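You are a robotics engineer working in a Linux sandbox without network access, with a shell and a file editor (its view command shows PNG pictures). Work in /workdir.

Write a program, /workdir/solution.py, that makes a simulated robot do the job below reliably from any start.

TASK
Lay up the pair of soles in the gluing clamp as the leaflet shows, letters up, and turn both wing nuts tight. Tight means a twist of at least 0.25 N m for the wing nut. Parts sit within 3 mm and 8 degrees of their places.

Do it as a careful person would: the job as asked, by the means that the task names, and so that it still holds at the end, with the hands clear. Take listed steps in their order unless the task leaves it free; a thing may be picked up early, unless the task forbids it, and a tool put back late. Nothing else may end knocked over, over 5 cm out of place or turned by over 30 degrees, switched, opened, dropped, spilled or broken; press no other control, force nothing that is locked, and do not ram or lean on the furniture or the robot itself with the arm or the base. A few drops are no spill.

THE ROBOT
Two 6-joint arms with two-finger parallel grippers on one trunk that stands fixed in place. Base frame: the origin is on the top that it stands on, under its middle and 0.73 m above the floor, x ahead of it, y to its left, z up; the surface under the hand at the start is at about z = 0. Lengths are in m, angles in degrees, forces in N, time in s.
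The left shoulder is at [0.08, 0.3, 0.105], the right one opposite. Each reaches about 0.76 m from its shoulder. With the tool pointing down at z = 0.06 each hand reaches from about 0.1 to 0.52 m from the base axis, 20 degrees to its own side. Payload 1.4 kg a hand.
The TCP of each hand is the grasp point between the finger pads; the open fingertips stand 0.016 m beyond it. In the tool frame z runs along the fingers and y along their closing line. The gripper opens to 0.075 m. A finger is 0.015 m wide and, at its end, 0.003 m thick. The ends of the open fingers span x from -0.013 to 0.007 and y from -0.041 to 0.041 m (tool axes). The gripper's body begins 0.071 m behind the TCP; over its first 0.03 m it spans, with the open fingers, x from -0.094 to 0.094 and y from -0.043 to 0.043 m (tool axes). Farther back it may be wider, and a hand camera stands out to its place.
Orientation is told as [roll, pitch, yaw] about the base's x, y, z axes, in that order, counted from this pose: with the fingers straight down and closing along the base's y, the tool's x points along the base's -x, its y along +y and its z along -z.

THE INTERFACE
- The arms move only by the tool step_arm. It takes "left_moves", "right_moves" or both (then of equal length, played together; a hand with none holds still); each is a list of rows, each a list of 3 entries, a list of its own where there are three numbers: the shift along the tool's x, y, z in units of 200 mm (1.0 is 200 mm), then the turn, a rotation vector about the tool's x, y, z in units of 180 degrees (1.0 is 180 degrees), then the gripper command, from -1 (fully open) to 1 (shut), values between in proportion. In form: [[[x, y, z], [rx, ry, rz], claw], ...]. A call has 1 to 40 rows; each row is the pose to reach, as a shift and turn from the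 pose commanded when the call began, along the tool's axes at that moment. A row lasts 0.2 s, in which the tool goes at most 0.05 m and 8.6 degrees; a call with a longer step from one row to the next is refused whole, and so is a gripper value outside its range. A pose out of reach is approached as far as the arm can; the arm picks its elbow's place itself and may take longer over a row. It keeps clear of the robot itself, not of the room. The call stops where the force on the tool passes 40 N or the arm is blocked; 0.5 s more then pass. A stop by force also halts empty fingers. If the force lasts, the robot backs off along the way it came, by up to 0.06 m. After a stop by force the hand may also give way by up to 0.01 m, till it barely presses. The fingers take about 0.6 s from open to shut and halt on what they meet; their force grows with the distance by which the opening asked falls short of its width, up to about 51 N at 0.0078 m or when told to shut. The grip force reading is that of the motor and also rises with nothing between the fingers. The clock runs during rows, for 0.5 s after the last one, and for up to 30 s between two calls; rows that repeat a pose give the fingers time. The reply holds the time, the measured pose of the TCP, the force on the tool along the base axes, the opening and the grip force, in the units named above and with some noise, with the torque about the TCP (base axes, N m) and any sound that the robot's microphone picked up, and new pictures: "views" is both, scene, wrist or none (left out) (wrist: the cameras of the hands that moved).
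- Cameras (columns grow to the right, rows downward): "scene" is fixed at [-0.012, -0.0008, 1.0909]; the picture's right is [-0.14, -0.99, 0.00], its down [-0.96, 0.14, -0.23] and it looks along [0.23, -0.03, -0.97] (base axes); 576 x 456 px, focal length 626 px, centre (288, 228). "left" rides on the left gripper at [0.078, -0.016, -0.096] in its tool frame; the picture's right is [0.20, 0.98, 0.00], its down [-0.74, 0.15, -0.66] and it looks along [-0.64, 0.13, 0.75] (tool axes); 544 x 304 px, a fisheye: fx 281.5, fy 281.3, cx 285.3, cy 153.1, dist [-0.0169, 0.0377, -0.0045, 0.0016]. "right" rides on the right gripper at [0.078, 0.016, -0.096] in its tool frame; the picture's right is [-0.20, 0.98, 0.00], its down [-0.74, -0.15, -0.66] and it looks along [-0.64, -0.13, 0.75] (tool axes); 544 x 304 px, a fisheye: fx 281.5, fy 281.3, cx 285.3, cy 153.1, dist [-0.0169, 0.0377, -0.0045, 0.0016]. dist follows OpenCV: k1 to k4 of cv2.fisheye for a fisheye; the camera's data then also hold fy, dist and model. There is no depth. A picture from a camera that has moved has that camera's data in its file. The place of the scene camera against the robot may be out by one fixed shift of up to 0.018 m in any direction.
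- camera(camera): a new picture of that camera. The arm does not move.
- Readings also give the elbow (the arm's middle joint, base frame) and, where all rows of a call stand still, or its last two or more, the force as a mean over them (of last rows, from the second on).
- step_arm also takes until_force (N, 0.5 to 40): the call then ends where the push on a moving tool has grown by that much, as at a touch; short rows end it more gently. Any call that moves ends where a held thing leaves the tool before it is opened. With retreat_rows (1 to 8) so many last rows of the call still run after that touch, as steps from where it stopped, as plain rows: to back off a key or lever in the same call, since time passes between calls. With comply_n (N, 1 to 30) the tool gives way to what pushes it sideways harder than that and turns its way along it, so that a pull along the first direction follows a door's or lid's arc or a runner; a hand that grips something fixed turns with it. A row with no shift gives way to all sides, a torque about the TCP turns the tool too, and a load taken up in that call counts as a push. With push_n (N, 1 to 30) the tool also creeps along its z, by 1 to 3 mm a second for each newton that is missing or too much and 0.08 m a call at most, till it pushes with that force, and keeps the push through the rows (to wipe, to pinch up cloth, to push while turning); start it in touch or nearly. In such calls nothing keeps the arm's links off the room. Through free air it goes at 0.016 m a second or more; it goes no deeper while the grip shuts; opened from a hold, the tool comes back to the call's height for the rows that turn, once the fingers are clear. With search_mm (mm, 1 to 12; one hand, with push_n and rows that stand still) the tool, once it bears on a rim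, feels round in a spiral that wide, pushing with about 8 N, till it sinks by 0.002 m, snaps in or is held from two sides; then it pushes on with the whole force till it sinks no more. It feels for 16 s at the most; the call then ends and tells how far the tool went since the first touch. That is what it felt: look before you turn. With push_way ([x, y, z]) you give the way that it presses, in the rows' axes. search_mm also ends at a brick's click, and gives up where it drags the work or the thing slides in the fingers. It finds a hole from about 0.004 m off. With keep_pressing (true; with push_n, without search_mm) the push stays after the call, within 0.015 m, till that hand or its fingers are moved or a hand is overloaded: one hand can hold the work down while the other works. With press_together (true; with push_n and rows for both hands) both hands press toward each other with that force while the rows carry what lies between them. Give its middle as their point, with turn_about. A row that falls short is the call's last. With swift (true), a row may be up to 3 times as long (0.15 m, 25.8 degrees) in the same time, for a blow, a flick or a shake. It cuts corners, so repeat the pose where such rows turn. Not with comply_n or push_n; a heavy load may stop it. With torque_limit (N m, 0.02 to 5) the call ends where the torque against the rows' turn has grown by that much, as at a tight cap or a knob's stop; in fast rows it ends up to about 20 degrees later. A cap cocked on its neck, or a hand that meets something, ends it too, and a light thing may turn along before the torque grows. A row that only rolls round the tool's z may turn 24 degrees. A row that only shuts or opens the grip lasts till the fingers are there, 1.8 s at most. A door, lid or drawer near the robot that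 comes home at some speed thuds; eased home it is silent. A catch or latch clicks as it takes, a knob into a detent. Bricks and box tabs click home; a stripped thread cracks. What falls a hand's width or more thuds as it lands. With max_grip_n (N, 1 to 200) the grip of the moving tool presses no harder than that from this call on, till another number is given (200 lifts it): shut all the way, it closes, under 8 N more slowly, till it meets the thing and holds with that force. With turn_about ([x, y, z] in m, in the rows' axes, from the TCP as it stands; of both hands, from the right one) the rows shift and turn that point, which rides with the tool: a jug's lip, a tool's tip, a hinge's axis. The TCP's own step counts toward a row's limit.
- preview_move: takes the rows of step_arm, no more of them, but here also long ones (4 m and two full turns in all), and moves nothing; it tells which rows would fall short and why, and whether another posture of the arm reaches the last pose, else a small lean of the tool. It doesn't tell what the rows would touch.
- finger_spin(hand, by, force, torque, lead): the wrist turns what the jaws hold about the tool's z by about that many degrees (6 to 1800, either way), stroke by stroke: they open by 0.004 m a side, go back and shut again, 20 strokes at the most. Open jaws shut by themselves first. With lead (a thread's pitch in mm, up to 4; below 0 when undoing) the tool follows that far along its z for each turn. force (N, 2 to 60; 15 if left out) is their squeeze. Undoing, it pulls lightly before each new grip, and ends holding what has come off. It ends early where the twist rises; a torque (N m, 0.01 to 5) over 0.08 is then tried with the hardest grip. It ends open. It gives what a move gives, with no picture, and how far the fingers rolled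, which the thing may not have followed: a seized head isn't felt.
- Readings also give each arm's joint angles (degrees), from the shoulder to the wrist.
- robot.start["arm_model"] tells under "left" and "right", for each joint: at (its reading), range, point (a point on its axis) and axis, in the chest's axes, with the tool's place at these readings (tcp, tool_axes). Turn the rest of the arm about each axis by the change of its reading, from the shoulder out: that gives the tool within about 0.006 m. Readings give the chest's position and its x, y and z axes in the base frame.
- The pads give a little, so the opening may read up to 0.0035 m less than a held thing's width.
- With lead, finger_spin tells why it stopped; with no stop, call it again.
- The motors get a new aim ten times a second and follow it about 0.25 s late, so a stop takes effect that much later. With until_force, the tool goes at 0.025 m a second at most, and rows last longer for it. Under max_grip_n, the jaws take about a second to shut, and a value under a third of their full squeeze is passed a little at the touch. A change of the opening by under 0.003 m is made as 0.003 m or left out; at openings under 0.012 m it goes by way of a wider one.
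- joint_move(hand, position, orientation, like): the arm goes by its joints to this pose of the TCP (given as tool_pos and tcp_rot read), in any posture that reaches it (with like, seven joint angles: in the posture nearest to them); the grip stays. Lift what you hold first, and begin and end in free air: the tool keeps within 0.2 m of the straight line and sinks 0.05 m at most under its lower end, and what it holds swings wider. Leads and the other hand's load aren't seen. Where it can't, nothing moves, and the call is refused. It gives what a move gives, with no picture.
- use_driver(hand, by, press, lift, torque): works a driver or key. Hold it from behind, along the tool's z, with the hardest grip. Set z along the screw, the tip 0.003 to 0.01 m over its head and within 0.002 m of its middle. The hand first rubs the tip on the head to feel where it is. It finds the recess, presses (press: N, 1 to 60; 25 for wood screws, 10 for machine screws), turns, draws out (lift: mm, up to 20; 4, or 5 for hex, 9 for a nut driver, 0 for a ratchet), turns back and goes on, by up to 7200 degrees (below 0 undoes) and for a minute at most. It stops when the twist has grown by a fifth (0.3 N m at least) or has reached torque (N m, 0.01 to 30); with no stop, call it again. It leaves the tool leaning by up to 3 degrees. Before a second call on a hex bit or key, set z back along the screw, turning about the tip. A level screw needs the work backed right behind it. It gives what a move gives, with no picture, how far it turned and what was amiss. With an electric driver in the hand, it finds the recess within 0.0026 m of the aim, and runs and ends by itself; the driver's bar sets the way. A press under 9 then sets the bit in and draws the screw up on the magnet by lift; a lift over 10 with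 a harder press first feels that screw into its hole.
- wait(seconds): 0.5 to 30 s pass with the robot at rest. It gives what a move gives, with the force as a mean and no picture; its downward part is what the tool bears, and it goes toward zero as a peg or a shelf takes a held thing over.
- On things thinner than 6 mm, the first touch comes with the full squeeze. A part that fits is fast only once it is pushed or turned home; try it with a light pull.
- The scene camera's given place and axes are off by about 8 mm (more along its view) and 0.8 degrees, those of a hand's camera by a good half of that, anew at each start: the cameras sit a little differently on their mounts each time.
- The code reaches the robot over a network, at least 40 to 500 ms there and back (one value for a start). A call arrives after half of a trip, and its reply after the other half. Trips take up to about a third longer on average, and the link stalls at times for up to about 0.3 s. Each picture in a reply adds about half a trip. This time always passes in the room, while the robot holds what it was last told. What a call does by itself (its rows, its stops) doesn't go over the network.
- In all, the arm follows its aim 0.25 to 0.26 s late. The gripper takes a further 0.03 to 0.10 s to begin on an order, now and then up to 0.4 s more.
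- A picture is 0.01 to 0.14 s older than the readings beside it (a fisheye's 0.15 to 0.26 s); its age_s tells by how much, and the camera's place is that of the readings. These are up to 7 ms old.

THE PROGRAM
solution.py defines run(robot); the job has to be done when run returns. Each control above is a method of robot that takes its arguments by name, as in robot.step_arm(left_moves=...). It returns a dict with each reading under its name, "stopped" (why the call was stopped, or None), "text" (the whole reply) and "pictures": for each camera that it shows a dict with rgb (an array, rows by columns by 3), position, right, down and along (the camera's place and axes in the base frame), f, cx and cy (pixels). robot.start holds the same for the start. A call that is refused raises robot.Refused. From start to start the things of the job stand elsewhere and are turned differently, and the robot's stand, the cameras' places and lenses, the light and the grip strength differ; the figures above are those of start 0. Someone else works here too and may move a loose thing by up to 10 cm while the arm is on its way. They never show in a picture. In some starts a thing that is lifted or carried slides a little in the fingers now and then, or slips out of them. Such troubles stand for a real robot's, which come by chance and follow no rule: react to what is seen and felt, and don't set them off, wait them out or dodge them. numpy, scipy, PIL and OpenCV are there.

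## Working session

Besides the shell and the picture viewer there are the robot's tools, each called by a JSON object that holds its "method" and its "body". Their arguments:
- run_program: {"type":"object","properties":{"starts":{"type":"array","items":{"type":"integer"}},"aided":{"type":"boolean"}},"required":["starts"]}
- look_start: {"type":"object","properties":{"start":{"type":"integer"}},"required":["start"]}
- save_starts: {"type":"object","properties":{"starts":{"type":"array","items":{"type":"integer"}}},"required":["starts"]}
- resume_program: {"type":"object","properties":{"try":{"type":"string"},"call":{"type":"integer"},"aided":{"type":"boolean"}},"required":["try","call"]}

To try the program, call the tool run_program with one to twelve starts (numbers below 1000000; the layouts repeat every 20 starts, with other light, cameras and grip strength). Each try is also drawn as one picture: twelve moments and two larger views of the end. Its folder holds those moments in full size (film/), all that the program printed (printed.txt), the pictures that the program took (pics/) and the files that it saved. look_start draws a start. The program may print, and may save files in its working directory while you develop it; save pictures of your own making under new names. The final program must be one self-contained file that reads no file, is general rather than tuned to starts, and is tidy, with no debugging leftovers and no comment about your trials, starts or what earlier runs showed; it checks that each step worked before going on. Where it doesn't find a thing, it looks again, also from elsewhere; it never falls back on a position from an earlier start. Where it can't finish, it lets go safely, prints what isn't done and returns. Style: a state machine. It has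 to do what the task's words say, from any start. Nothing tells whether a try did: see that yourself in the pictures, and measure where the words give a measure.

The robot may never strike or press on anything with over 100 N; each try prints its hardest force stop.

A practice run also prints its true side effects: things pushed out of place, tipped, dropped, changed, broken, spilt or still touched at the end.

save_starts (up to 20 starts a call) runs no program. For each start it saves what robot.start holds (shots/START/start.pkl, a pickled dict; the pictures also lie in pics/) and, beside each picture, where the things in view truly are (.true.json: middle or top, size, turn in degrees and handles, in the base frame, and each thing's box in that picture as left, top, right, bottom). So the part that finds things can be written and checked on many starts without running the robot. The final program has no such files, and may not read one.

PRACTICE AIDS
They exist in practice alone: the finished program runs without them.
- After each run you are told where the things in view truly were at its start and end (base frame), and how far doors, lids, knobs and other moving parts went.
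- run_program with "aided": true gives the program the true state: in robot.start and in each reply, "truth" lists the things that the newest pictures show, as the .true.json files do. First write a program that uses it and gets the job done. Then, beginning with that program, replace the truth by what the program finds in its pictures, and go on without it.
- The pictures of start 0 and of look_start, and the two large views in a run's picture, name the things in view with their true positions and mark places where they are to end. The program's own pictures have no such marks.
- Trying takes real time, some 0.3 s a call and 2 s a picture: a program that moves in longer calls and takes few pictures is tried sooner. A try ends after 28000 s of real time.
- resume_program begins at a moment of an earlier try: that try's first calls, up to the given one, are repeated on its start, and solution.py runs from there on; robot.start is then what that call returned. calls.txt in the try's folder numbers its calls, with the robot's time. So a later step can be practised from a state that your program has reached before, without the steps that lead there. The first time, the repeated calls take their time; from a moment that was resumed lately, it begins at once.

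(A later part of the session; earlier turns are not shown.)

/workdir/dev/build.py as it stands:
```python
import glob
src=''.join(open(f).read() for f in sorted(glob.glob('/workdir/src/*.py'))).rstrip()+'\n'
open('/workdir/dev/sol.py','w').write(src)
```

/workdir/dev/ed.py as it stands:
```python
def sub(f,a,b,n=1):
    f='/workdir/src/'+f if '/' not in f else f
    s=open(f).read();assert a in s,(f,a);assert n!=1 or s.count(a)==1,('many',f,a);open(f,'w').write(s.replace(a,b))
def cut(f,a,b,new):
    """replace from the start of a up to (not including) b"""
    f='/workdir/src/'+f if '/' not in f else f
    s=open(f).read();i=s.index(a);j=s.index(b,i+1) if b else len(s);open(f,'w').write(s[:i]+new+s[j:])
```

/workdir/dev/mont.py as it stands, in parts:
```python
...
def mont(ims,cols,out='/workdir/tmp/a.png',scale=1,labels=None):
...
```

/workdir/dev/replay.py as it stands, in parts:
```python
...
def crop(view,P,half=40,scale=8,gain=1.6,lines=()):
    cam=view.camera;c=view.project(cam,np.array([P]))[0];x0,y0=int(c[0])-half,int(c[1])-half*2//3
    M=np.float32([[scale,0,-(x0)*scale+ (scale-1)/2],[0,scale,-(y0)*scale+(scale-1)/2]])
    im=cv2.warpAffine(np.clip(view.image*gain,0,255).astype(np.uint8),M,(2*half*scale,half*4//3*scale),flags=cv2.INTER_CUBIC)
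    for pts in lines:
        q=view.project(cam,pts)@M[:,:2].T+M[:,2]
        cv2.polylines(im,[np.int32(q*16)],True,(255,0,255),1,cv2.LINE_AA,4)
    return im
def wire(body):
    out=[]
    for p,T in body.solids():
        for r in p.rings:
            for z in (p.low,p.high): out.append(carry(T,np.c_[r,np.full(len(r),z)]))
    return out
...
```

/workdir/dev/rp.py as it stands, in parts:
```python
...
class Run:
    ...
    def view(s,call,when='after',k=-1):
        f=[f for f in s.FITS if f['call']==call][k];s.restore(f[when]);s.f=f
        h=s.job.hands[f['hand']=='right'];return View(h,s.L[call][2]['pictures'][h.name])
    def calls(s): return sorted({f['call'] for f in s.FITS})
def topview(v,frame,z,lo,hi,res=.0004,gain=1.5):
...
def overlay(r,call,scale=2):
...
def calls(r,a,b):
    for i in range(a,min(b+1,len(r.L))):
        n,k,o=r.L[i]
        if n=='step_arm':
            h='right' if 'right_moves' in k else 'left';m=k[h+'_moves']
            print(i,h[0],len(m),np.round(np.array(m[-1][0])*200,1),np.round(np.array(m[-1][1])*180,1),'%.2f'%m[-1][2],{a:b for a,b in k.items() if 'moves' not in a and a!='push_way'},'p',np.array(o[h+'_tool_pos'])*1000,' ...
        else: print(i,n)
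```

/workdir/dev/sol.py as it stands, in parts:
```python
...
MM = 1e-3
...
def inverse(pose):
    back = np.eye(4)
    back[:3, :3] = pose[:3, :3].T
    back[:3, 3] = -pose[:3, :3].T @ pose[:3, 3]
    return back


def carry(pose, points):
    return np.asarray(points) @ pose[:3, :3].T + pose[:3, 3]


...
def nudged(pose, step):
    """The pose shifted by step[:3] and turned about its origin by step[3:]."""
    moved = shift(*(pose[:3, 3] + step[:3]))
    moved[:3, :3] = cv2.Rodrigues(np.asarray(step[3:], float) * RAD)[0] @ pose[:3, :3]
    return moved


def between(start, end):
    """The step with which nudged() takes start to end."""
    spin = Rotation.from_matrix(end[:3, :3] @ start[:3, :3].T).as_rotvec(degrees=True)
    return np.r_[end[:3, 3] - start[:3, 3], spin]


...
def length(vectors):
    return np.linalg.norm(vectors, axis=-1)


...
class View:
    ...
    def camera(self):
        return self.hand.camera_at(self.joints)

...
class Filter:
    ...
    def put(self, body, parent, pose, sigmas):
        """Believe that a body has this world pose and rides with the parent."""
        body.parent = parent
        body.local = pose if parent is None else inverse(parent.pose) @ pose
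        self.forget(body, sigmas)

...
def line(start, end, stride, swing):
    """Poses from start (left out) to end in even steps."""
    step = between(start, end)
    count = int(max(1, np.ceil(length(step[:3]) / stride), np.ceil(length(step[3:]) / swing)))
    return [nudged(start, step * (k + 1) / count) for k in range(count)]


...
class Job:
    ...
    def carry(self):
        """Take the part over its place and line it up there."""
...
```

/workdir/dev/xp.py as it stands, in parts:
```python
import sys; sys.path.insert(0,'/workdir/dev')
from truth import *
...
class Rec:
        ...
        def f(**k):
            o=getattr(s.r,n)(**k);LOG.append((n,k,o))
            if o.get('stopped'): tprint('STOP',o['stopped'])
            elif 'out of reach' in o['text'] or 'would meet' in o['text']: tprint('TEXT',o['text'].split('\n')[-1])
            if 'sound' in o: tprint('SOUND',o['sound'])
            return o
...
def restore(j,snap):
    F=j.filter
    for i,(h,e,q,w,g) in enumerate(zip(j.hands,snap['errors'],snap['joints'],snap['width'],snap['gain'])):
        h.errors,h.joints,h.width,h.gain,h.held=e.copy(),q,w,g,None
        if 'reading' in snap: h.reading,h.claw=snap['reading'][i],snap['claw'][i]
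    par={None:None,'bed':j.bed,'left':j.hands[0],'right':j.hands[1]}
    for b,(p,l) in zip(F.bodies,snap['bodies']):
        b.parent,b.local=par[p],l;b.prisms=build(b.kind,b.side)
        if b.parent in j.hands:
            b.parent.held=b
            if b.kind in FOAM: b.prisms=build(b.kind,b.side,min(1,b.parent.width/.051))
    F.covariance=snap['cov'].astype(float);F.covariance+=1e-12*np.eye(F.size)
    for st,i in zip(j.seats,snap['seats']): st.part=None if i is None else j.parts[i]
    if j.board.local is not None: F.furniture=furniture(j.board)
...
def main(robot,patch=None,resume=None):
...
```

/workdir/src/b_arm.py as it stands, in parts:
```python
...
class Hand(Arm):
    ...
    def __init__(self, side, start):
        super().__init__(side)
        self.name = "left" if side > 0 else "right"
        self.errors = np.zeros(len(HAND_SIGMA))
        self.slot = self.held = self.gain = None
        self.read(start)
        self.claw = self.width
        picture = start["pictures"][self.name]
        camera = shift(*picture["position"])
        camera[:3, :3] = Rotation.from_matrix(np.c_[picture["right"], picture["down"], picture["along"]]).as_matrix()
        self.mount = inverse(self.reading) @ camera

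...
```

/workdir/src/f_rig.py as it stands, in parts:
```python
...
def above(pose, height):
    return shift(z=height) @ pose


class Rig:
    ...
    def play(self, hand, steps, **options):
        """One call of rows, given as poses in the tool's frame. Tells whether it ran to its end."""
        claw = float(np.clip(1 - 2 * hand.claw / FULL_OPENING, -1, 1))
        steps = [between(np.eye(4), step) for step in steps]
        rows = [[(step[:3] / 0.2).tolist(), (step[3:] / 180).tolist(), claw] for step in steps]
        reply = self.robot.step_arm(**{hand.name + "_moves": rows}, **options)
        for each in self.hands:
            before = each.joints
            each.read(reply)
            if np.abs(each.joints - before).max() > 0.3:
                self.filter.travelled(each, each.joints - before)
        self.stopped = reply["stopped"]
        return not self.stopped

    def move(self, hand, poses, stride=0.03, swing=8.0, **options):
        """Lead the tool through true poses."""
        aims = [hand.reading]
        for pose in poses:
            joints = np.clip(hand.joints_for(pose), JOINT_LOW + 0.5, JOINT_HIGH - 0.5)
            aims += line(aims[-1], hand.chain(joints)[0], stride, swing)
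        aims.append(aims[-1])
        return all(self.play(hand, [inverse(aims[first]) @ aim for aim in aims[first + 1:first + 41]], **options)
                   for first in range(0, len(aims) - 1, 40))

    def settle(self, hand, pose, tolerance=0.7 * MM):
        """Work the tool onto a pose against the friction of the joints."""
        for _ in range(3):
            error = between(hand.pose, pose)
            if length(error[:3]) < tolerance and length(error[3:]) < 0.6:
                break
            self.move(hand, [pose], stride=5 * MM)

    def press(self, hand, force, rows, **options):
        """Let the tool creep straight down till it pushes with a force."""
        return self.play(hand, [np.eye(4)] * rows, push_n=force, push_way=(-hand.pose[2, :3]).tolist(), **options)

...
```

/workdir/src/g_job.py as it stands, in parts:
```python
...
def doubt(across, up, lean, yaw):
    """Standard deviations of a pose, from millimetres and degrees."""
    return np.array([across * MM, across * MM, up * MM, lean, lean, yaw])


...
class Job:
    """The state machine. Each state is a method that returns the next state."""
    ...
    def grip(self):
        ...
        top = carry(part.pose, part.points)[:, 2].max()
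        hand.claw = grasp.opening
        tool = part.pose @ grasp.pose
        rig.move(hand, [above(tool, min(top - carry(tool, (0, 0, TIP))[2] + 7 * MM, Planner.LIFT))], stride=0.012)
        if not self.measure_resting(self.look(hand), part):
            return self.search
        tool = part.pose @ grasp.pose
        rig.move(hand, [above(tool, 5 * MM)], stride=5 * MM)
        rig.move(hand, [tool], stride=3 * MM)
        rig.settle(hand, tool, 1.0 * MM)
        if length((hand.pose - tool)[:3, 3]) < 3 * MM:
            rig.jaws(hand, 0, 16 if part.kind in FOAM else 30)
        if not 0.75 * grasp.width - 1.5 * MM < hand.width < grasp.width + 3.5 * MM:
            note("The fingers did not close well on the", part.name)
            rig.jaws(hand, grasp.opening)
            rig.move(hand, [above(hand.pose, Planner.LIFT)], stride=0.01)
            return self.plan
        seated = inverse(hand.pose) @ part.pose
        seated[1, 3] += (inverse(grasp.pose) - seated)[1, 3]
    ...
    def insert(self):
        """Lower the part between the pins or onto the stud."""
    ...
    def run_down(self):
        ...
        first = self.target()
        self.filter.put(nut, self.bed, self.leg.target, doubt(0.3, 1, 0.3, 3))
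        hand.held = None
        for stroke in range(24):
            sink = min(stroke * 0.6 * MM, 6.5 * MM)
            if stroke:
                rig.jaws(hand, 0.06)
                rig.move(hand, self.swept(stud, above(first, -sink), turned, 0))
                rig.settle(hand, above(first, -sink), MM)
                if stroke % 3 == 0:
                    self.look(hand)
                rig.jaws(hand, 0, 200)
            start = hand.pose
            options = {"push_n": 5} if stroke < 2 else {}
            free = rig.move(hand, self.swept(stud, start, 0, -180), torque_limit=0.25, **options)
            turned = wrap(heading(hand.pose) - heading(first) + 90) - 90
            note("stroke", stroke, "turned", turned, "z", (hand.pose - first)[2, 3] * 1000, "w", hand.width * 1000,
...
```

View /workdir/tmp/a.png

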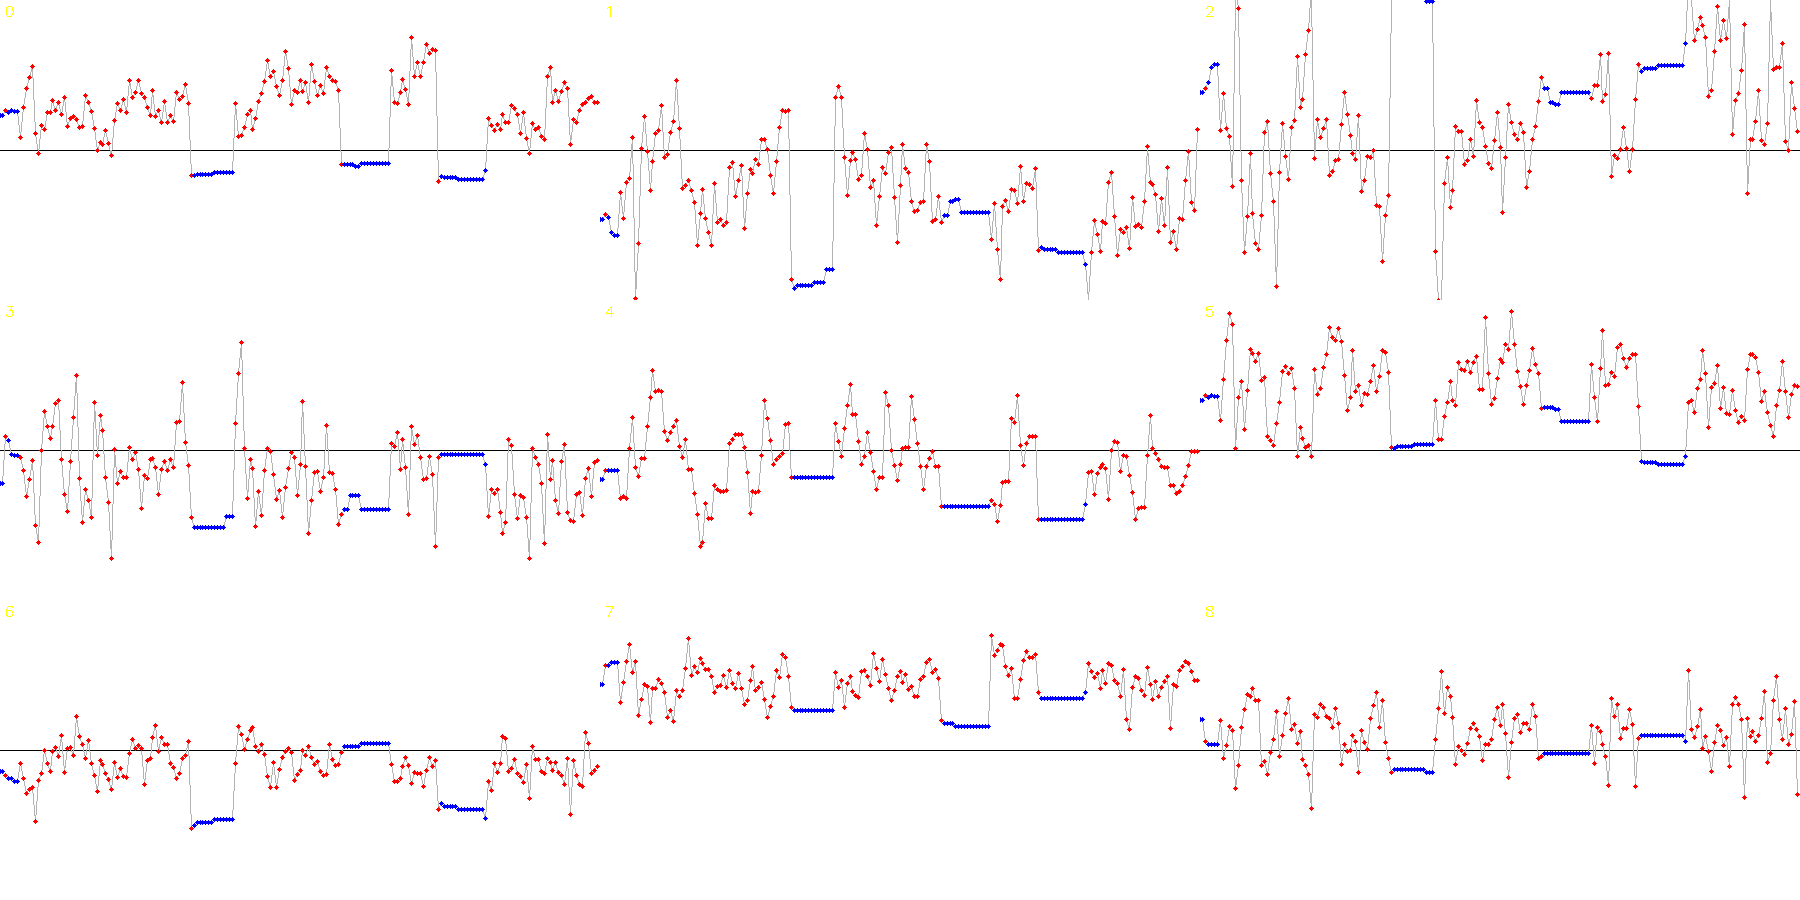

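```bash
cd /workdir/dev; python3 - <<'E'
from ed import *
sub('b_arm.py','        self.claw = self.width\n','        self.aim, self.claw = self.reading, self.width\n')
sub('f_rig.py','''        self.stopped = reply["stopped"]
        return''','''        self.stopped = reply["stopped"]
        # The joints hunt round their aim, so only a part of a small miss is taken for real.
        miss = between(hand.reading, hand.aim @ last)
        known = not self.stopped and "push_n" not in options
        hand.aim = nudged(hand.reading, known * miss * min(0.7, 1.5 * MM / (length(miss[:3]) + 1e-9)))
        return''')
sub('f_rig.py','''        steps = [between(np.eye(4), step) for step in steps]
''','''        last, steps = steps[-1], [between(np.eye(4), step) for step in steps]
''')
sub('f_rig.py','aims = [hand.reading]','aims = [hand.aim]')
cut('f_rig.py','    def settle','    def press','''    def reach(self, hand, pose, stride):
        """Move to a nearby pose, and once more if the tool has ended clearly off it."""
        self.move(hand, [pose], stride)
        if length((hand.pose - pose)[:3, 3]) > 1.8 * MM:
            self.move(hand, [pose], stride)

''')
sub('g_job.py','''        rig.move(hand, [tool], stride=3 * MM)
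        rig.settle(hand, tool, 1.0 * MM)
        if length((hand.pose - tool)[:3, 3]) < 3 * MM:''','''        rig.reach(hand, tool, 3 * MM)
        if length((hand.pose - tool)[:3, 3]) < 3.5 * MM:''')
sub('g_job.py','rig.settle(hand, above(first, -sink), MM)','rig.reach(hand, above(first, -sink), 3 * MM)')
sub('/workdir/dev/xp.py',"if 'reading' in snap: h.reading,h.claw=snap['reading'][i],snap['claw'][i]","if 'reading' in snap: h.reading,h.claw=snap['reading'][i],snap['claw'][i];h.aim=h.reading")
E
python3 build.py
cat > ../solution.py <<'E'
import sys; sys.path.insert(0,'/workdir/dev')
from xp import *
def patch(job,r):
    grip0=job.grip
    def grip():
        job.last=job.part.pose;return grip0()
    def dropped():
        job.leg.hand.held=None;job.filter.put(job.part,None,job.last,doubt(5,.3,.2,5));return job.plan
    job.grip,job.dropped=grip,dropped
def run(robot): main(robot,patch,('014',282))
Job.TRIES=6
E
```

```text
(no output)
```

{"method": "resume_program", "body": {"try": "014_start4", "call": 282}}

```text
start 4: the program ran to its end; ended at 684 s after 82 calls; force stops 0; side effects: clamp bar1 is still touched; picture: runs/015_start4/film.png
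truly, at the start (base frame, m): steel clamp bed middle [0.293, -0.116, 0.049], turned -90.0 degrees; black left outsole middle [0.291, 0.058, 0.021], turned -3.0 degrees; white left midsole middle [0.291, -0.292, 0.022], turned 2.0 degrees; pink left footbed middle [0.291, 0.156, 0.021], turned -2.0 degrees; left wooden pressure pad middle [0.452, 0.212, 0.019], turned 90.0 degrees; black right outsole middle [0.291, -0.485, 0.021], turned 3.0 degrees; white right midsole middle [0.291, 0.257, 0.022], turned -2.0 degrees; pink right footbed middle [0.291, -0.387, 0.021], turned 2.0 degrees; right wooden pressure pad middle [0.48, -0.447, 0.019], turned 136.0 degrees; red clamp bar middle [0.48, -0.011, 0.015], turned -90.0 degrees; white nylon washer middle [0.416, -0.294, 0.014], turned -126.0 degrees; red clamp bar middle [0.48, -0.221, 0.015], turned -90.0 degrees; white nylon washer middle [0.419, -0.1, 0.014], turned 26.0 degrees; wing nut middle [0.431, 0.004, 0.022], turned -90.0 degrees; wing nut middle [0.431, -0.236, 0.022], turned -90.0 degrees; teal work board middle [0.343, -0.116, 0.009], turned -90.0 degrees
truly, at the end (base frame, m): steel clamp bed middle [0.293, -0.116, 0.049], turned -90.0 degrees; black left outsole middle [0.293, -0.066, 0.022], turned 0.0 degrees; white left midsole middle [0.293, -0.065, 0.031], turned 0.0 degrees; pink left footbed middle [0.293, -0.064, 0.04], turned 1.0 degrees; left wooden pressure pad middle [0.293, -0.064, 0.052], turned 1.0 degrees; black right outsole middle [0.292, -0.168, 0.022], turned 0.0 degrees; white right midsole middle [0.293, -0.168, 0.031], turned -1.0 degrees; pink right footbed middle [0.292, -0.168, 0.04], turned -1.0 degrees; right wooden pressure pad middle [0.293, -0.167, 0.052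], turned 0.0 degrees; red clamp bar middle [0.48, -0.011, 0.015], turned -90.0 degrees; white nylon washer middle [0.416, -0.294, 0.014], turned -126.0 degrees; red clamp bar middle [0.335, -0.117, 0.091], turned 90.0 degrees; white nylon washer middle [0.419, -0.1, 0.014], turned 26.0 degrees; wing nut middle [0.431, 0.004, 0.022], turned -90.0 degrees; wing nut middle [0.431, -0.236, 0.022], turned -90.0 degrees; teal work board middle [0.343, -0.116, 0.009], turned -90.0 degrees
[308] The bar lies out of place
[327] The bar did not go down into its place
[339] The bar did not go down into its place
[351] The bar did not go down into its place
[363] The bar did not go down into its place
[364] Not done: toe bar, heel bar, toe washer, heel washer, toe nut, heel nut
```

```bash
cd /workdir; cut -c1-200 runs/015*/trace.txt | grep -v 'fit bed q0.[789].* d[0-3]\.'
```

```text
[282] ## Step: toe bar
[282] leg right final grasp (-0.0 0.0 18.0 | yaw 0.0 tilt 0.0) to (334.9 -121.7 57.9 | yaw 88.7 tilt 0.1)
[284]  fit bar q0.90 n125 d9.1mm 1.3deg (478.7 -229.7 10.1 | yaw -91.3 tilt 0.1)
[284] approach -> plan
[284] leg right final grasp (-0.0 0.0 18.0 | yaw 0.0 tilt 0.0) to (335.1 -121.5 57.9 | yaw 88.7 tilt 0.1)
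[286]  fit bar q0.87 n117 d0.1mm 0.1deg (478.6 -229.7 10.1 | yaw -91.2 tilt 0.0)
[288]  fit bed q0.65 n228 d1.6mm 0.2deg
[288]  fit bar q0.61 n121 d0.2mm 0.0deg (478.8 -229.8 10.1 | yaw -91.2 tilt 0.1)
[288]  fit bar q0.61 n121 d0.2mm 0.0deg (478.8 -229.9 10.0 | yaw -91.2 tilt 0.0)
[288]  fit bar q0.61 n121 d1.2mm 0.3deg (478.6 -230.5 9.2 | yaw -91.2 tilt 0.3)
[293]  fit bar q0.88 n74 d1.0mm 0.1deg (478.3 -230.2 26.6 | yaw -91.3 tilt 0.3)
[293] grip width 19.9 inhand (0.8 -0.1 19.0 | yaw -0.0 tilt 0.3)
[296]  fit bar q0.78 n72 d0.2mm 0.1deg seat(0.3 -0.3 39.0 | yaw -0.3 tilt 0.4)
[296]  fit bar q0.77 n73 d0.4mm 0.2deg seat(0.4 -0.3 38.8 | yaw -0.3 tilt 0.4)
[298]  fit bar q0.84 n67 d0.2mm 0.1deg seat(0.8 -0.0 37.4 | yaw 0.1 tilt 0.4)
[305]  fit bed q0.65 n279 d0.8mm 0.3deg
[305]  fit bar q0.73 n52 d0.1mm 0.2deg seat(-1.3 0.3 1.9 | yaw 0.4 tilt 0.4)
[305]  fit bar q0.73 n52 d0.4mm 0.2deg seat(-1.4 0.3 2.1 | yaw 0.4 tilt 0.4)
[308]  fit bar q0.61 n104 d0.9mm 0.1deg seat(0.2 -0.8 0.0 | yaw 0.5 tilt 0.1)
[308]  fit bar q0.61 n104 d0.9mm 0.2deg seat(0.2 -0.9 0.0 | yaw 0.5 tilt 0.1)
[308]  fit bar q0.80 n83 d2.6mm 1.4deg seat(-1.1 -0.5 2.3 | yaw 0.3 tilt 1.4)
[308] ## The bar lies out of place
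[308] check -> plan
[308] leg right final grasp (-0.0 0.0 18.0 | yaw 0.0 tilt 0.0) to (335.7 -121.6 57.9 | yaw 88.8 tilt 0.1)
[310]  fit bar q0.89 n94 d3.4mm 1.5deg seat(-2.4 0.0 5.3 | yaw 0.0 tilt 2.9)
[312]  fit bar q0.86 n97 d1.6mm 1.1deg seat(-3.5 0.3 6.4 | yaw -0.1 tilt 4.0)
[317]  fit bar q0.82 n71 d1.1mm 0.9deg seat(-3.7 0.9 23.0 | yaw -0.2 tilt 3.6)
[317] grip width 19.9 inhand (0.3 -0.9 18.7 | yaw -0.2 tilt 1.1)
[319]  fit bar q0.71 n77 d0.7mm 0.5deg seat(1.0 0.1 40.9 | yaw -0.5 tilt 0.6)
[319]  fit bar q0.75 n68 d2.2mm 0.8deg seat(2.1 -0.1 39.4 | yaw -0.3 tilt 1.3)
[321]  fit bar q0.69 n74 d0.2mm 0.2deg seat(0.4 0.6 37.9 | yaw -0.0 tilt 0.4)
[321]  fit bar q0.71 n75 d0.2mm 0.7deg seat(0.4 0.6 38.0 | yaw -0.1 tilt 0.9)
[327]  fit bar q0.22 n76 d0.0mm 0.0deg seat(2.4 0.4 29.5 | yaw 0.5 tilt 1.1)
[327]  fit bar q0.53 n75 d4.3mm 20.4deg seat(6.6 0.8 30.5 | yaw -0.1 tilt 20.3)
[327] ## The bar did not go down into its place
[328] insert -> plan
[328] leg right final grasp (-10.6 -1.5 14.7 | yaw 0.2 tilt 19.7) to (335.7 -122.0 57.9 | yaw 88.9 tilt 0.1)
[330]  fit bar q0.56 n66 d0.5mm 0.5deg seat(-1.7 3.6 33.4 | yaw -0.1 tilt 2.8)
[330]  fit bar q0.86 n66 d5.0mm 1.4deg seat(-5.5 3.0 30.4 | yaw -0.0 tilt 3.8)
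[332]  fit bar q0.91 n67 d0.6mm 0.0deg seat(-0.6 2.4 31.6 | yaw 0.0 tilt 1.0)
[339]  fit bar q0.66 n56 d0.1mm 0.1deg seat(-0.1 -0.3 -1.1 | yaw -0.1 tilt 0.2)
[339]  fit bar q0.84 n51 d3.3mm 1.7deg seat(2.9 0.0 0.1 | yaw -0.5 tilt 1.8)
[339] ## The bar did not go down into its place
[340] insert -> plan
[340] leg right final grasp (-11.0 -0.5 17.0 | yaw 1.0 tilt 20.8) to (335.5 -122.0 57.9 | yaw 88.9 tilt 0.1)
[342]  fit bar q0.64 n73 d1.3mm 0.4deg seat(0.8 1.1 40.5 | yaw 0.0 tilt 0.8)
[342]  fit bar q0.90 n58 d3.1mm 1.8deg seat(-3.2 0.8 39.3 | yaw 0.5 tilt 1.7)
[344]  fit bar q0.97 n58 d0.6mm 0.2deg seat(-0.7 0.5 37.5 | yaw 0.0 tilt 0.4)
[351]  fit bar q0.77 n52 d0.1mm 0.1deg seat(0.2 0.1 4.9 | yaw -0.0 tilt 0.8)
[351]  fit bar q0.78 n51 d0.3mm 0.3deg seat(0.0 0.0 4.8 | yaw 0.0 tilt 0.9)
[351] ## The bar did not go down into its place
[352] insert -> plan
[352] leg right final grasp (-8.2 0.0 19.1 | yaw 0.7 tilt 18.9) to (335.4 -122.1 57.9 | yaw 88.9 tilt 0.1)
[354]  fit bar q0.85 n59 d0.3mm 0.1deg seat(-0.1 0.5 38.9 | yaw 0.2 tilt 0.2)
[356]  fit bar q0.88 n60 d0.3mm 0.1deg seat(-0.1 0.2 37.8 | yaw -0.0 tilt 0.2)
[363]  fit bar q0.67 n52 d0.1mm 0.1deg seat(0.6 -0.0 4.6 | yaw -0.0 tilt 0.7)
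[363]  fit bar q0.75 n51 d0.3mm 0.3deg seat(0.5 -0.0 4.4 | yaw -0.0 tilt 0.9)
[363] ## The bar did not go down into its place
[364] insert -> plan
[364] plan -> give_up
[364] ## Not done: toe bar, heel bar, toe washer, heel washer, toe nut, heel nut
[364] give_up -> None
[364] wall 248s clock 683.5
```

```bash
cd /workdir/dev; python3 - <<'E'
from rp import *
r=Run('015');calls(r,296,308);calls(r,321,327);calls(r,344,351)
mont([overlay(r,c,2) for c in (298,305,308,312,327,351)],2,scale=.85)
E
```

```text
296 camera
297 r 2 [-0.7  0.5  0.9] [ 0.1 -0.5 -0.3] 1.00 {} p [ 334.8 -109.1  118.4] F [2.5, 1.3, -2.5] T [-0.01, 0.01, -0.05] w 0.0199 27.6 
298 camera
299 r 2 [0.6 0.2 3.6] [ 0.1 -0.1  0. ] 1.00 {} p [ 333.8 -110.2  115. ] F [2.3, 2.0, -1.4] T [-0.03, 0.02, 0.01] w 0.0199 27.8 
300 r 2 [ 0.1 -0.2  2.6] [-0.  0. -0.] 1.00 {} p [ 334.4 -109.9  113.1] F [1.4, 1.3, -2.2] T [-0.01, 0.01, 0.02] w 0.0199 27.3 
301 r 4 [0.2 0.3 8.8] [ 0.  0. -0.] 1.00 {} p [ 334.7 -111.   103.3] F [0.0, 1.3, -1.3] T [-0.04, -0.01, -0.03] w 0.0199 27.7 
302 r 4 [-0.2  0.3  8.4] [-0.  0.  0.] 1.00 {} p [ 334.4 -110.6   95.4] F [0.2, 1.2, -2.2] T [-0.03, -0.01, 0.0] w 0.0199 27.2 
303 r 4 [-0.   0.2  8.1] [-0.1  0.1  0.1] 1.00 {} p [ 334.4 -110.9   87.9] F [-0.9, -0.3, -0.9] T [-0.02, -0.01, -0.01] w 0.0199 27.7 
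304 r 4 [-0.1  0.2  8.3] [-0.1  0.1  0. ] 1.00 {} p [ 334.8 -111.3   81.9] F [-2.0, -1.7, 2.8] T [0.1, 0.02, -0.02] w 0.0199 27.4 
305 camera
306 r 2 [0. 0. 0.] [0. 0. 0.] 0.25 {'max_grip_n': 200} p [ 334.6 -111.    82.8] F [-1.0, -0.3, -0.5] T [0.04, -0.02, -0.02] w 0.0279 0.1 
307 r 8 [ -0.   -2.  -46.4] [ 0.1 -0.1 -0.1] 0.25 {} p [ 334.9 -111.   124.6] F [0.0, -0.7, 0.1] T [-0.01, 0.04, 0.04] w 0.0279 0.0 
308 camera
321 camera
322 r 2 [ 0.2 -0.1  3.9] [ 0.3 -0.1  0. ] 1.00 {} p [ 335.9 -111.3  114.7] F [3.8, 3.3, 3.8] T [-0.04, 0.02, 0.0] w 0.0199 26.6 
323 r 2 [0.1 0.1 2.7] [ 0.   0.1 -0.1] 1.00 {} p [ 335.4 -110.9  114.3] F [1.8, 3.1, 6.8] T [0.02, 0.13, -0.01] w 0.0199 27.1 
324 r 5 [0.2 0.2 9.6] [-0.1  0.1  0.1] 1.00 {} p [ 335.2 -111.   110.7] F [-1.1, 2.8, 18.3] T [-0.05, 0.08, 0.02] w 0.0199 25.9 
325 r 4 [0. 0. 0.] [0. 0. 0.] 1.00 {'push_n': 8, 'search_mm': 4} p [ 334.2 -109.8  111.6] F [-1.9, -2.4, 5.7] T [0.02, 0.03, -0.04] w 0.0198 26.1 
326 r 5 [ 1.7 -0.9 11.2] [-1.7 -0.2 -0.1] 1.00 {} p [ 334.7 -109.8  107.5] F [-1.3, 3.3, 21.6] T [0.0, 0.15, -0.03] w 0.0199 26.5 
327 camera
344 camera
345 r 2 [0.4 0.9 3.6] [ 0.2  0.1 -0.2] 1.00 {} p [ 335.  -119.   114.9] F [1.0, 0.0, -1.7] T [0.0, 0.0, 0.02] w 0.0198 26.0 
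346 r 2 [1.2 0.2 2.5] [ 0.1  0.1 -0. ] 1.00 {} p [ 335.1 -119.4  111.3] F [2.4, 0.5, -0.8] T [0.0, 0.0, 0.03] w 0.0198 26.5 
347 r 4 [3.  0.6 7.9] [-0.   0.   0.1] 1.00 {} p [ 335.3 -119.3  103.5] F [0.3, -0.2, -2.2] T [-0.01, 0.02, -0.01] w 0.0198 26.3 
348 r 4 [2.9 0.7 7.5] [-0.1  0.1  0. ] 1.00 {} p [ 334.9 -119.9   94.9] F [-2.4, -1.9, -3.6] T [0.03, -0.04, 0.01] w 0.0198 26.3 
349 r 4 [2.8 0.5 7.8] [-0.  0. -0.] 1.00 {} p [ 335.3 -120.    87.5] F [0.3, 0.6, -1.3] T [-0.06, 0.05, 0.01] w 0.0198 26.3 
350 r 4 [2.9 0.7 8.1] [-0.1  0.1  0. ] 1.00 {} p [ 334.7 -119.8   84.6] F [0.2, -0.1, 12.9] T [0.07, 0.12, 0.02] w 0.0198 27.0 
351 camera
```

View /workdir/tmp/a.png

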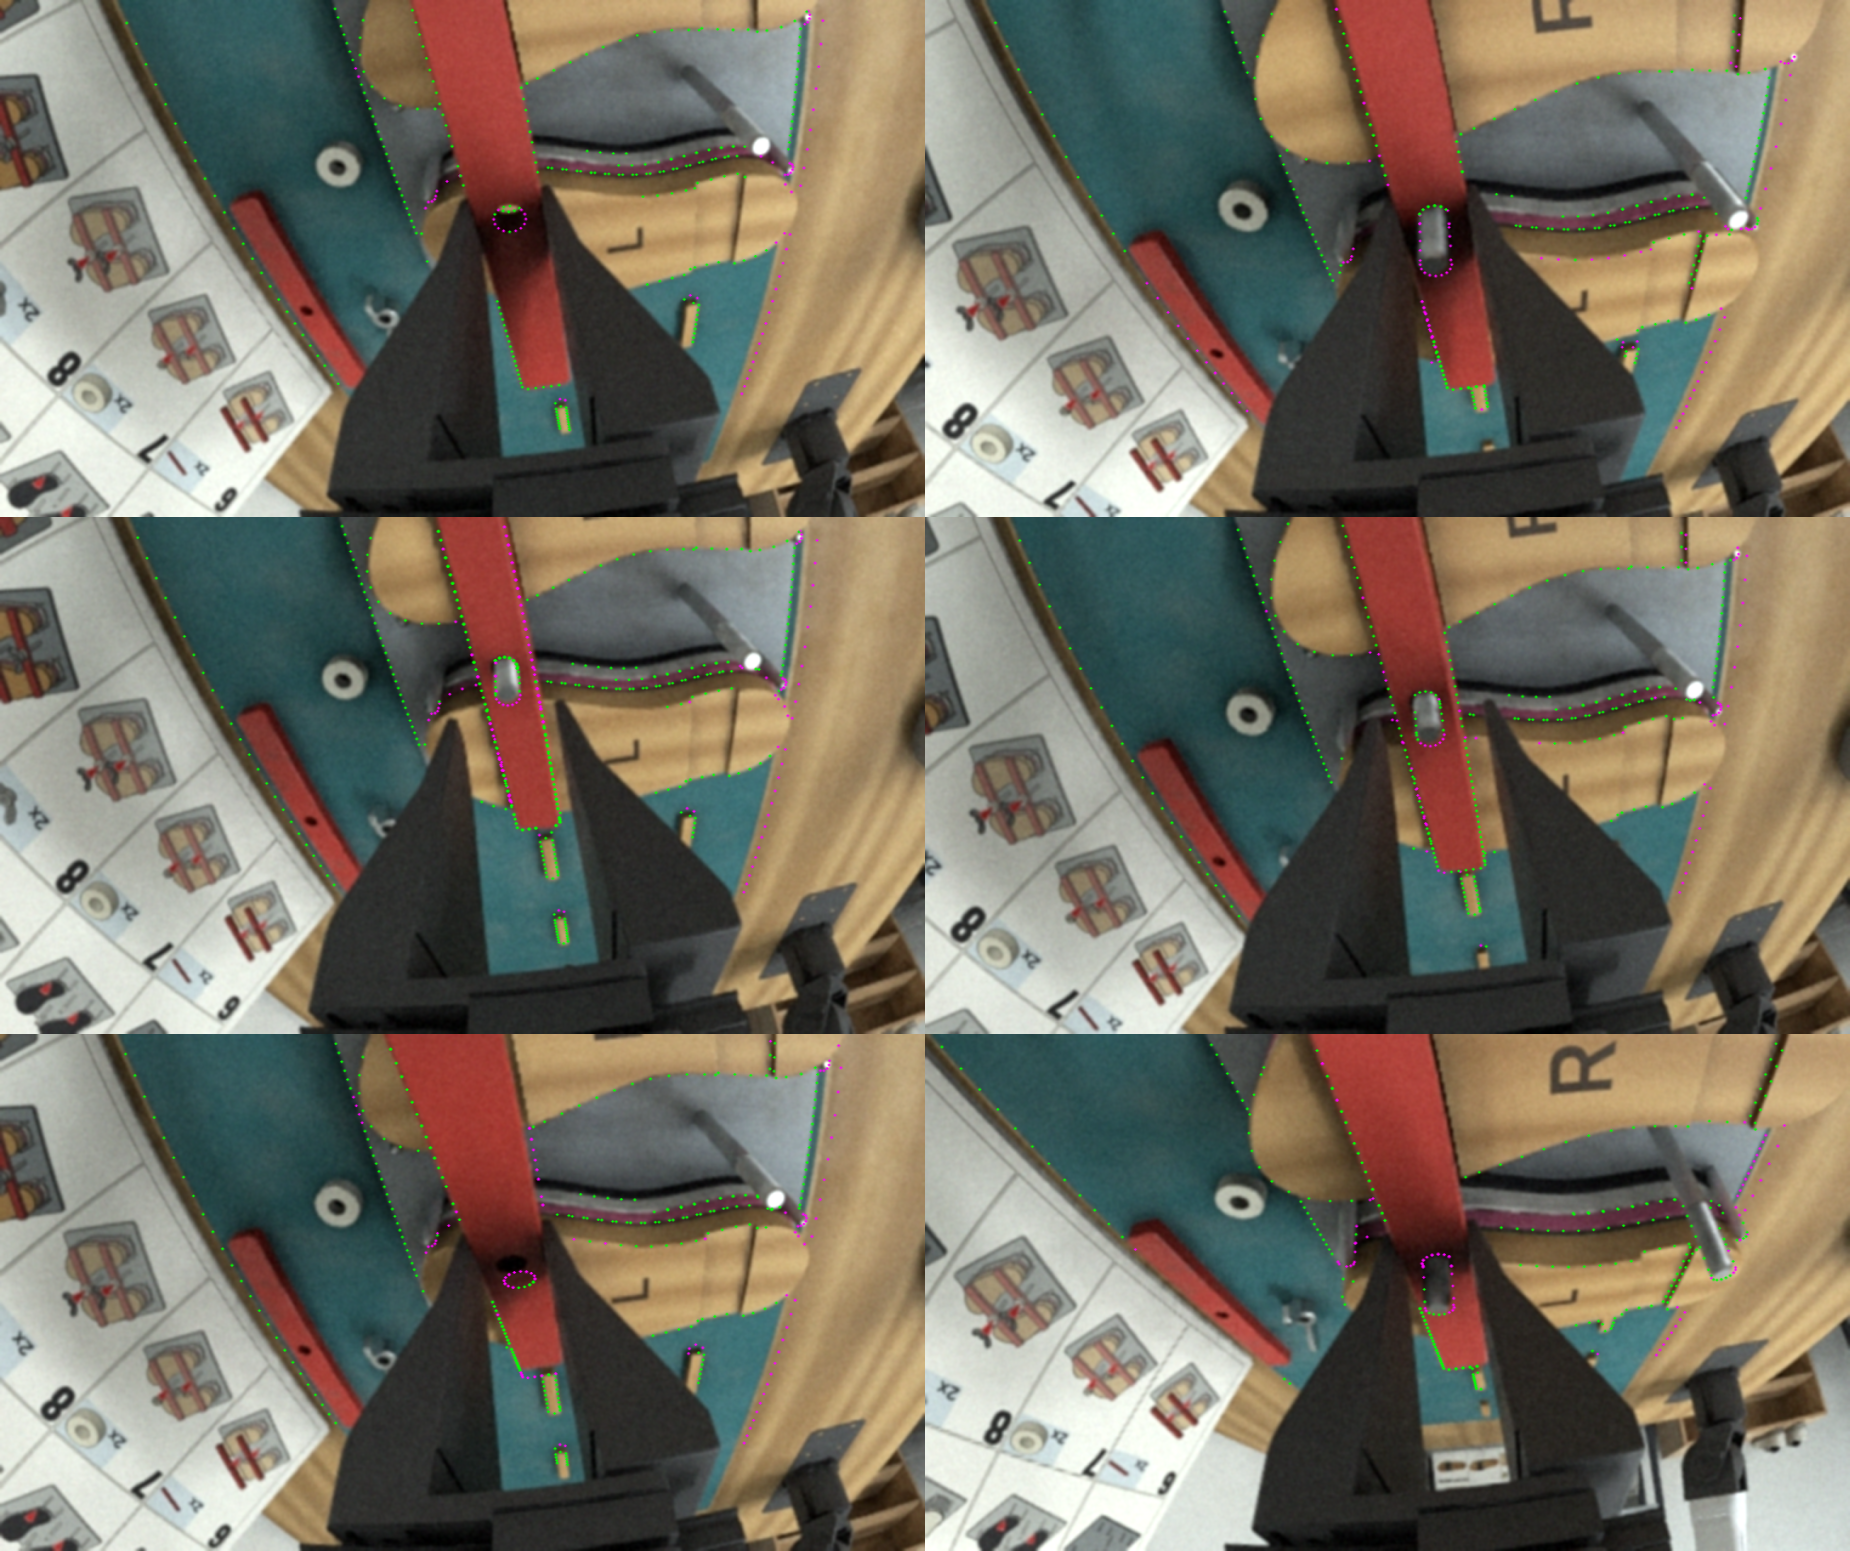

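```bash
cd /workdir; cat > solution.py <<'E'
def run(robot):
    o=robot.camera(camera='right')
    for t in o['truth']:
        if t['centre'][0]<.36 and abs(t['centre'][1]+.116)<.08: print(t['name'],t['centre'],t['foot_top_z'],t['yaw'],t['tilt'])
E
```

```text
(no output)
```

{"method": "resume_program", "body": {"try": "015_start4", "call": 308, "aided": true}}

```text
start 4: the program ran to its end; ended at 586 s after 1 calls; force stops 0; side effects: none; picture: runs/016_start4/film.png
truly, at the start (base frame, m): steel clamp bed middle [0.293, -0.116, 0.049], turned -90.0 degrees; black left outsole middle [0.291, 0.058, 0.021], turned -3.0 degrees; white left midsole middle [0.291, -0.292, 0.022], turned 2.0 degrees; pink left footbed middle [0.291, 0.156, 0.021], turned -2.0 degrees; left wooden pressure pad middle [0.452, 0.212, 0.019], turned 90.0 degrees; black right outsole middle [0.291, -0.485, 0.021], turned 3.0 degrees; white right midsole middle [0.291, 0.257, 0.022], turned -2.0 degrees; pink right footbed middle [0.291, -0.387, 0.021], turned 2.0 degrees; right wooden pressure pad middle [0.48, -0.447, 0.019], turned 136.0 degrees; red clamp bar middle [0.48, -0.011, 0.015], turned -90.0 degrees; white nylon washer middle [0.416, -0.294, 0.014], turned -126.0 degrees; red clamp bar middle [0.48, -0.221, 0.015], turned -90.0 degrees; white nylon washer middle [0.419, -0.1, 0.014], turned 26.0 degrees; wing nut middle [0.431, 0.004, 0.022], turned -90.0 degrees; wing nut middle [0.431, -0.236, 0.022], turned -90.0 degrees; teal work board middle [0.343, -0.116, 0.009], turned -90.0 degrees
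truly, at the end (base frame, m): steel clamp bed middle [0.293, -0.116, 0.049], turned -90.0 degrees; black left outsole middle [0.292, -0.066, 0.022], turned 0.0 degrees; white left midsole middle [0.293, -0.065, 0.031], turned 0.0 degrees; pink left footbed middle [0.293, -0.064, 0.04], turned 1.0 degrees; left wooden pressure pad middle [0.294, -0.064, 0.052], turned 0.0 degrees; pink right footbed middle [0.292, -0.168, 0.04], turned -1.0 degrees; right wooden pressure pad middle [0.293, -0.167, 0.052], turned 0.0 degrees; red clamp bar middle [0.48, -0.011, 0.015], turned -90.0 degrees; white nylon washer middle [0.416, -0.294, 0.014], turned -126.0 degrees; red clamp bar middle [0.335, -0.116, 0.064], turned 90.0 degrees; white nylon washer middle [0.419, -0.1, 0.014], turned 26.0 degrees; wing nut middle [0.431, 0.004, 0.022], turned -90.0 degrees; wing nut middle [0.431, -0.236, 0.022], turned -90.0 degrees; teal work board middle [0.343, -0.116, 0.009], turned -90.0 degrees; clamp leaflet middle [0.616, -0.111, 0.133], turned -90.0 degrees
steel clamp bed [0.293, -0.116, 0.049] [0.01, 0.088] -90.0 0
black left outsole [0.292, -0.066, 0.022] [0.018, 0.026] 0.0 0
white left midsole [0.293, -0.065, 0.031] [0.026, 0.036] 0.0 0
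pink left footbed [0.293, -0.064, 0.04] [0.036, 0.044] 1.0 0
left wooden pressure pad [0.294, -0.064, 0.052] [0.044, 0.061] 0.0 0
pink right footbed [0.292, -0.168, 0.04] [0.036, 0.044] -1.0 0
right wooden pressure pad [0.293, -0.167, 0.052] [0.044, 0.061] 0.0 0
red clamp bar [0.335, -0.116, 0.064] [0.058, 0.071] 90.0 9
teal work board [0.343, -0.116, 0.009] [0.0, 0.017] -90.0 0
```

```bash
cd /workdir/dev; python3 - <<'E'
from rp import *
ims=[]
for nm,c,name in (('013',266,'right pad'),('014',282,'right pad'),('013',223,'left pad'),('013',240,'left pad'),('014',247,'right pad')):
    r=Run(nm);v=r.view(c);p=[b for b in r.job.parts if b.name==name][0]
    im=topview(v,p.pose,.017,(-.09,-.04),(.09,.04),res=.0002)
    for x in(-52.5,-31.5,31.5,52.5):
        rr=int((.09-x/1000)/.0002);cv2.line(im,(150,rr),(190,rr),(0,255,255))
    ims.append(im);print(nm,c,carry(inverse(p.pose),v.camera[:3,3])*1000)
mont(ims,5,scale=.95)
E
```

```text
013 266 [-102.653   13.605  139.166]
014 282 [-100.894   11.903  160.37 ]
013 223 [-100.67   -21.495  138.33 ]
013 240 [-105.32   -23.07   161.124]
014 247 [ 71.116 -15.207 123.298]
```

View /workdir/tmp/a.png

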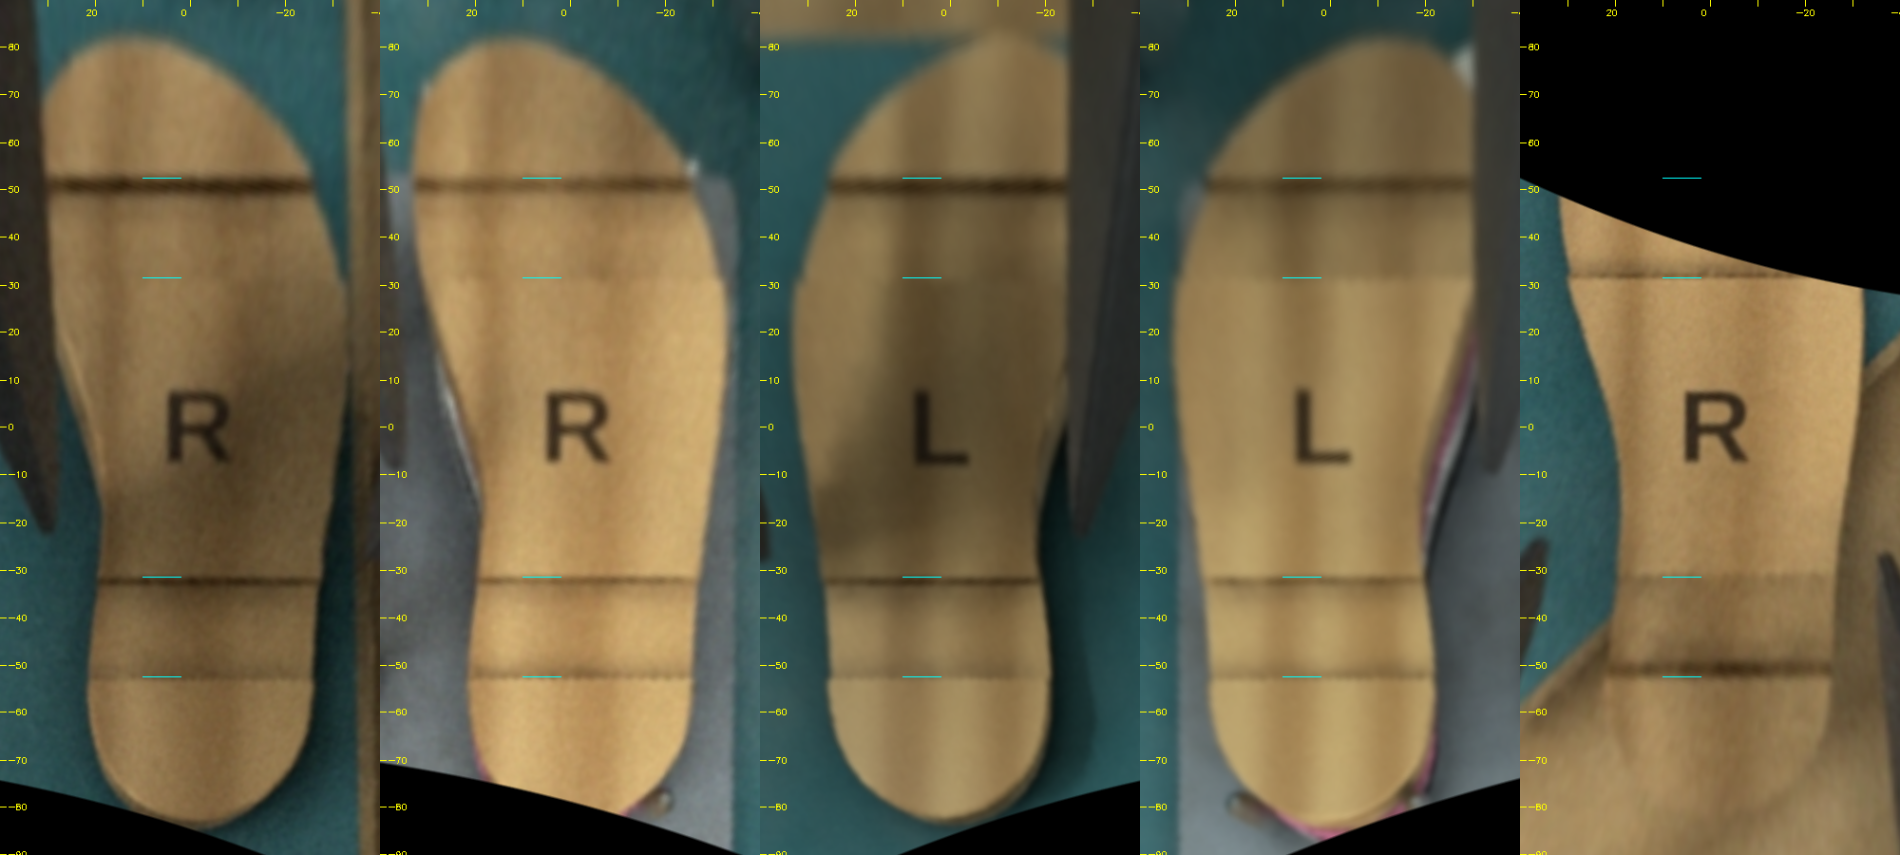

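```bash
cd /workdir/dev; python3 - <<'E'
from rp import *
r=Run('015');ims=[]
for c in (286,288,293,298,308):
    v=r.view(c,'after',1 if c in(308,288) else -1);b=r.job.filter.bodies[r.f['bodies'][0]]
    ims.append(crop(v,carry(b.pose,(0,0,.01)),half=30,scale=6,gain=2.2,lines=wire(b)))
for c in (286,288,293,298,308):
    v=r.view(c,'after',1 if c in(308,288) else -1);b=r.job.filter.bodies[r.f['bodies'][0]]
    ims.append(crop(v,carry(b.pose,(0,0,.01)),half=30,scale=6,gain=2.2))
for L in (1,0):
  for c in (286,288,293,298,308):
    v=r.view(c,'after',1 if c in(308,288) else -1);b=r.job.filter.bodies[r.f['bodies'][0]]
    ims.append(crop(v,carry(b.pose,(.075,0,.01)),half=30,scale=6,gain=2.2,lines=wire(b) if L else ()))
mont(ims,5)
E
```

```text
(no output)
```

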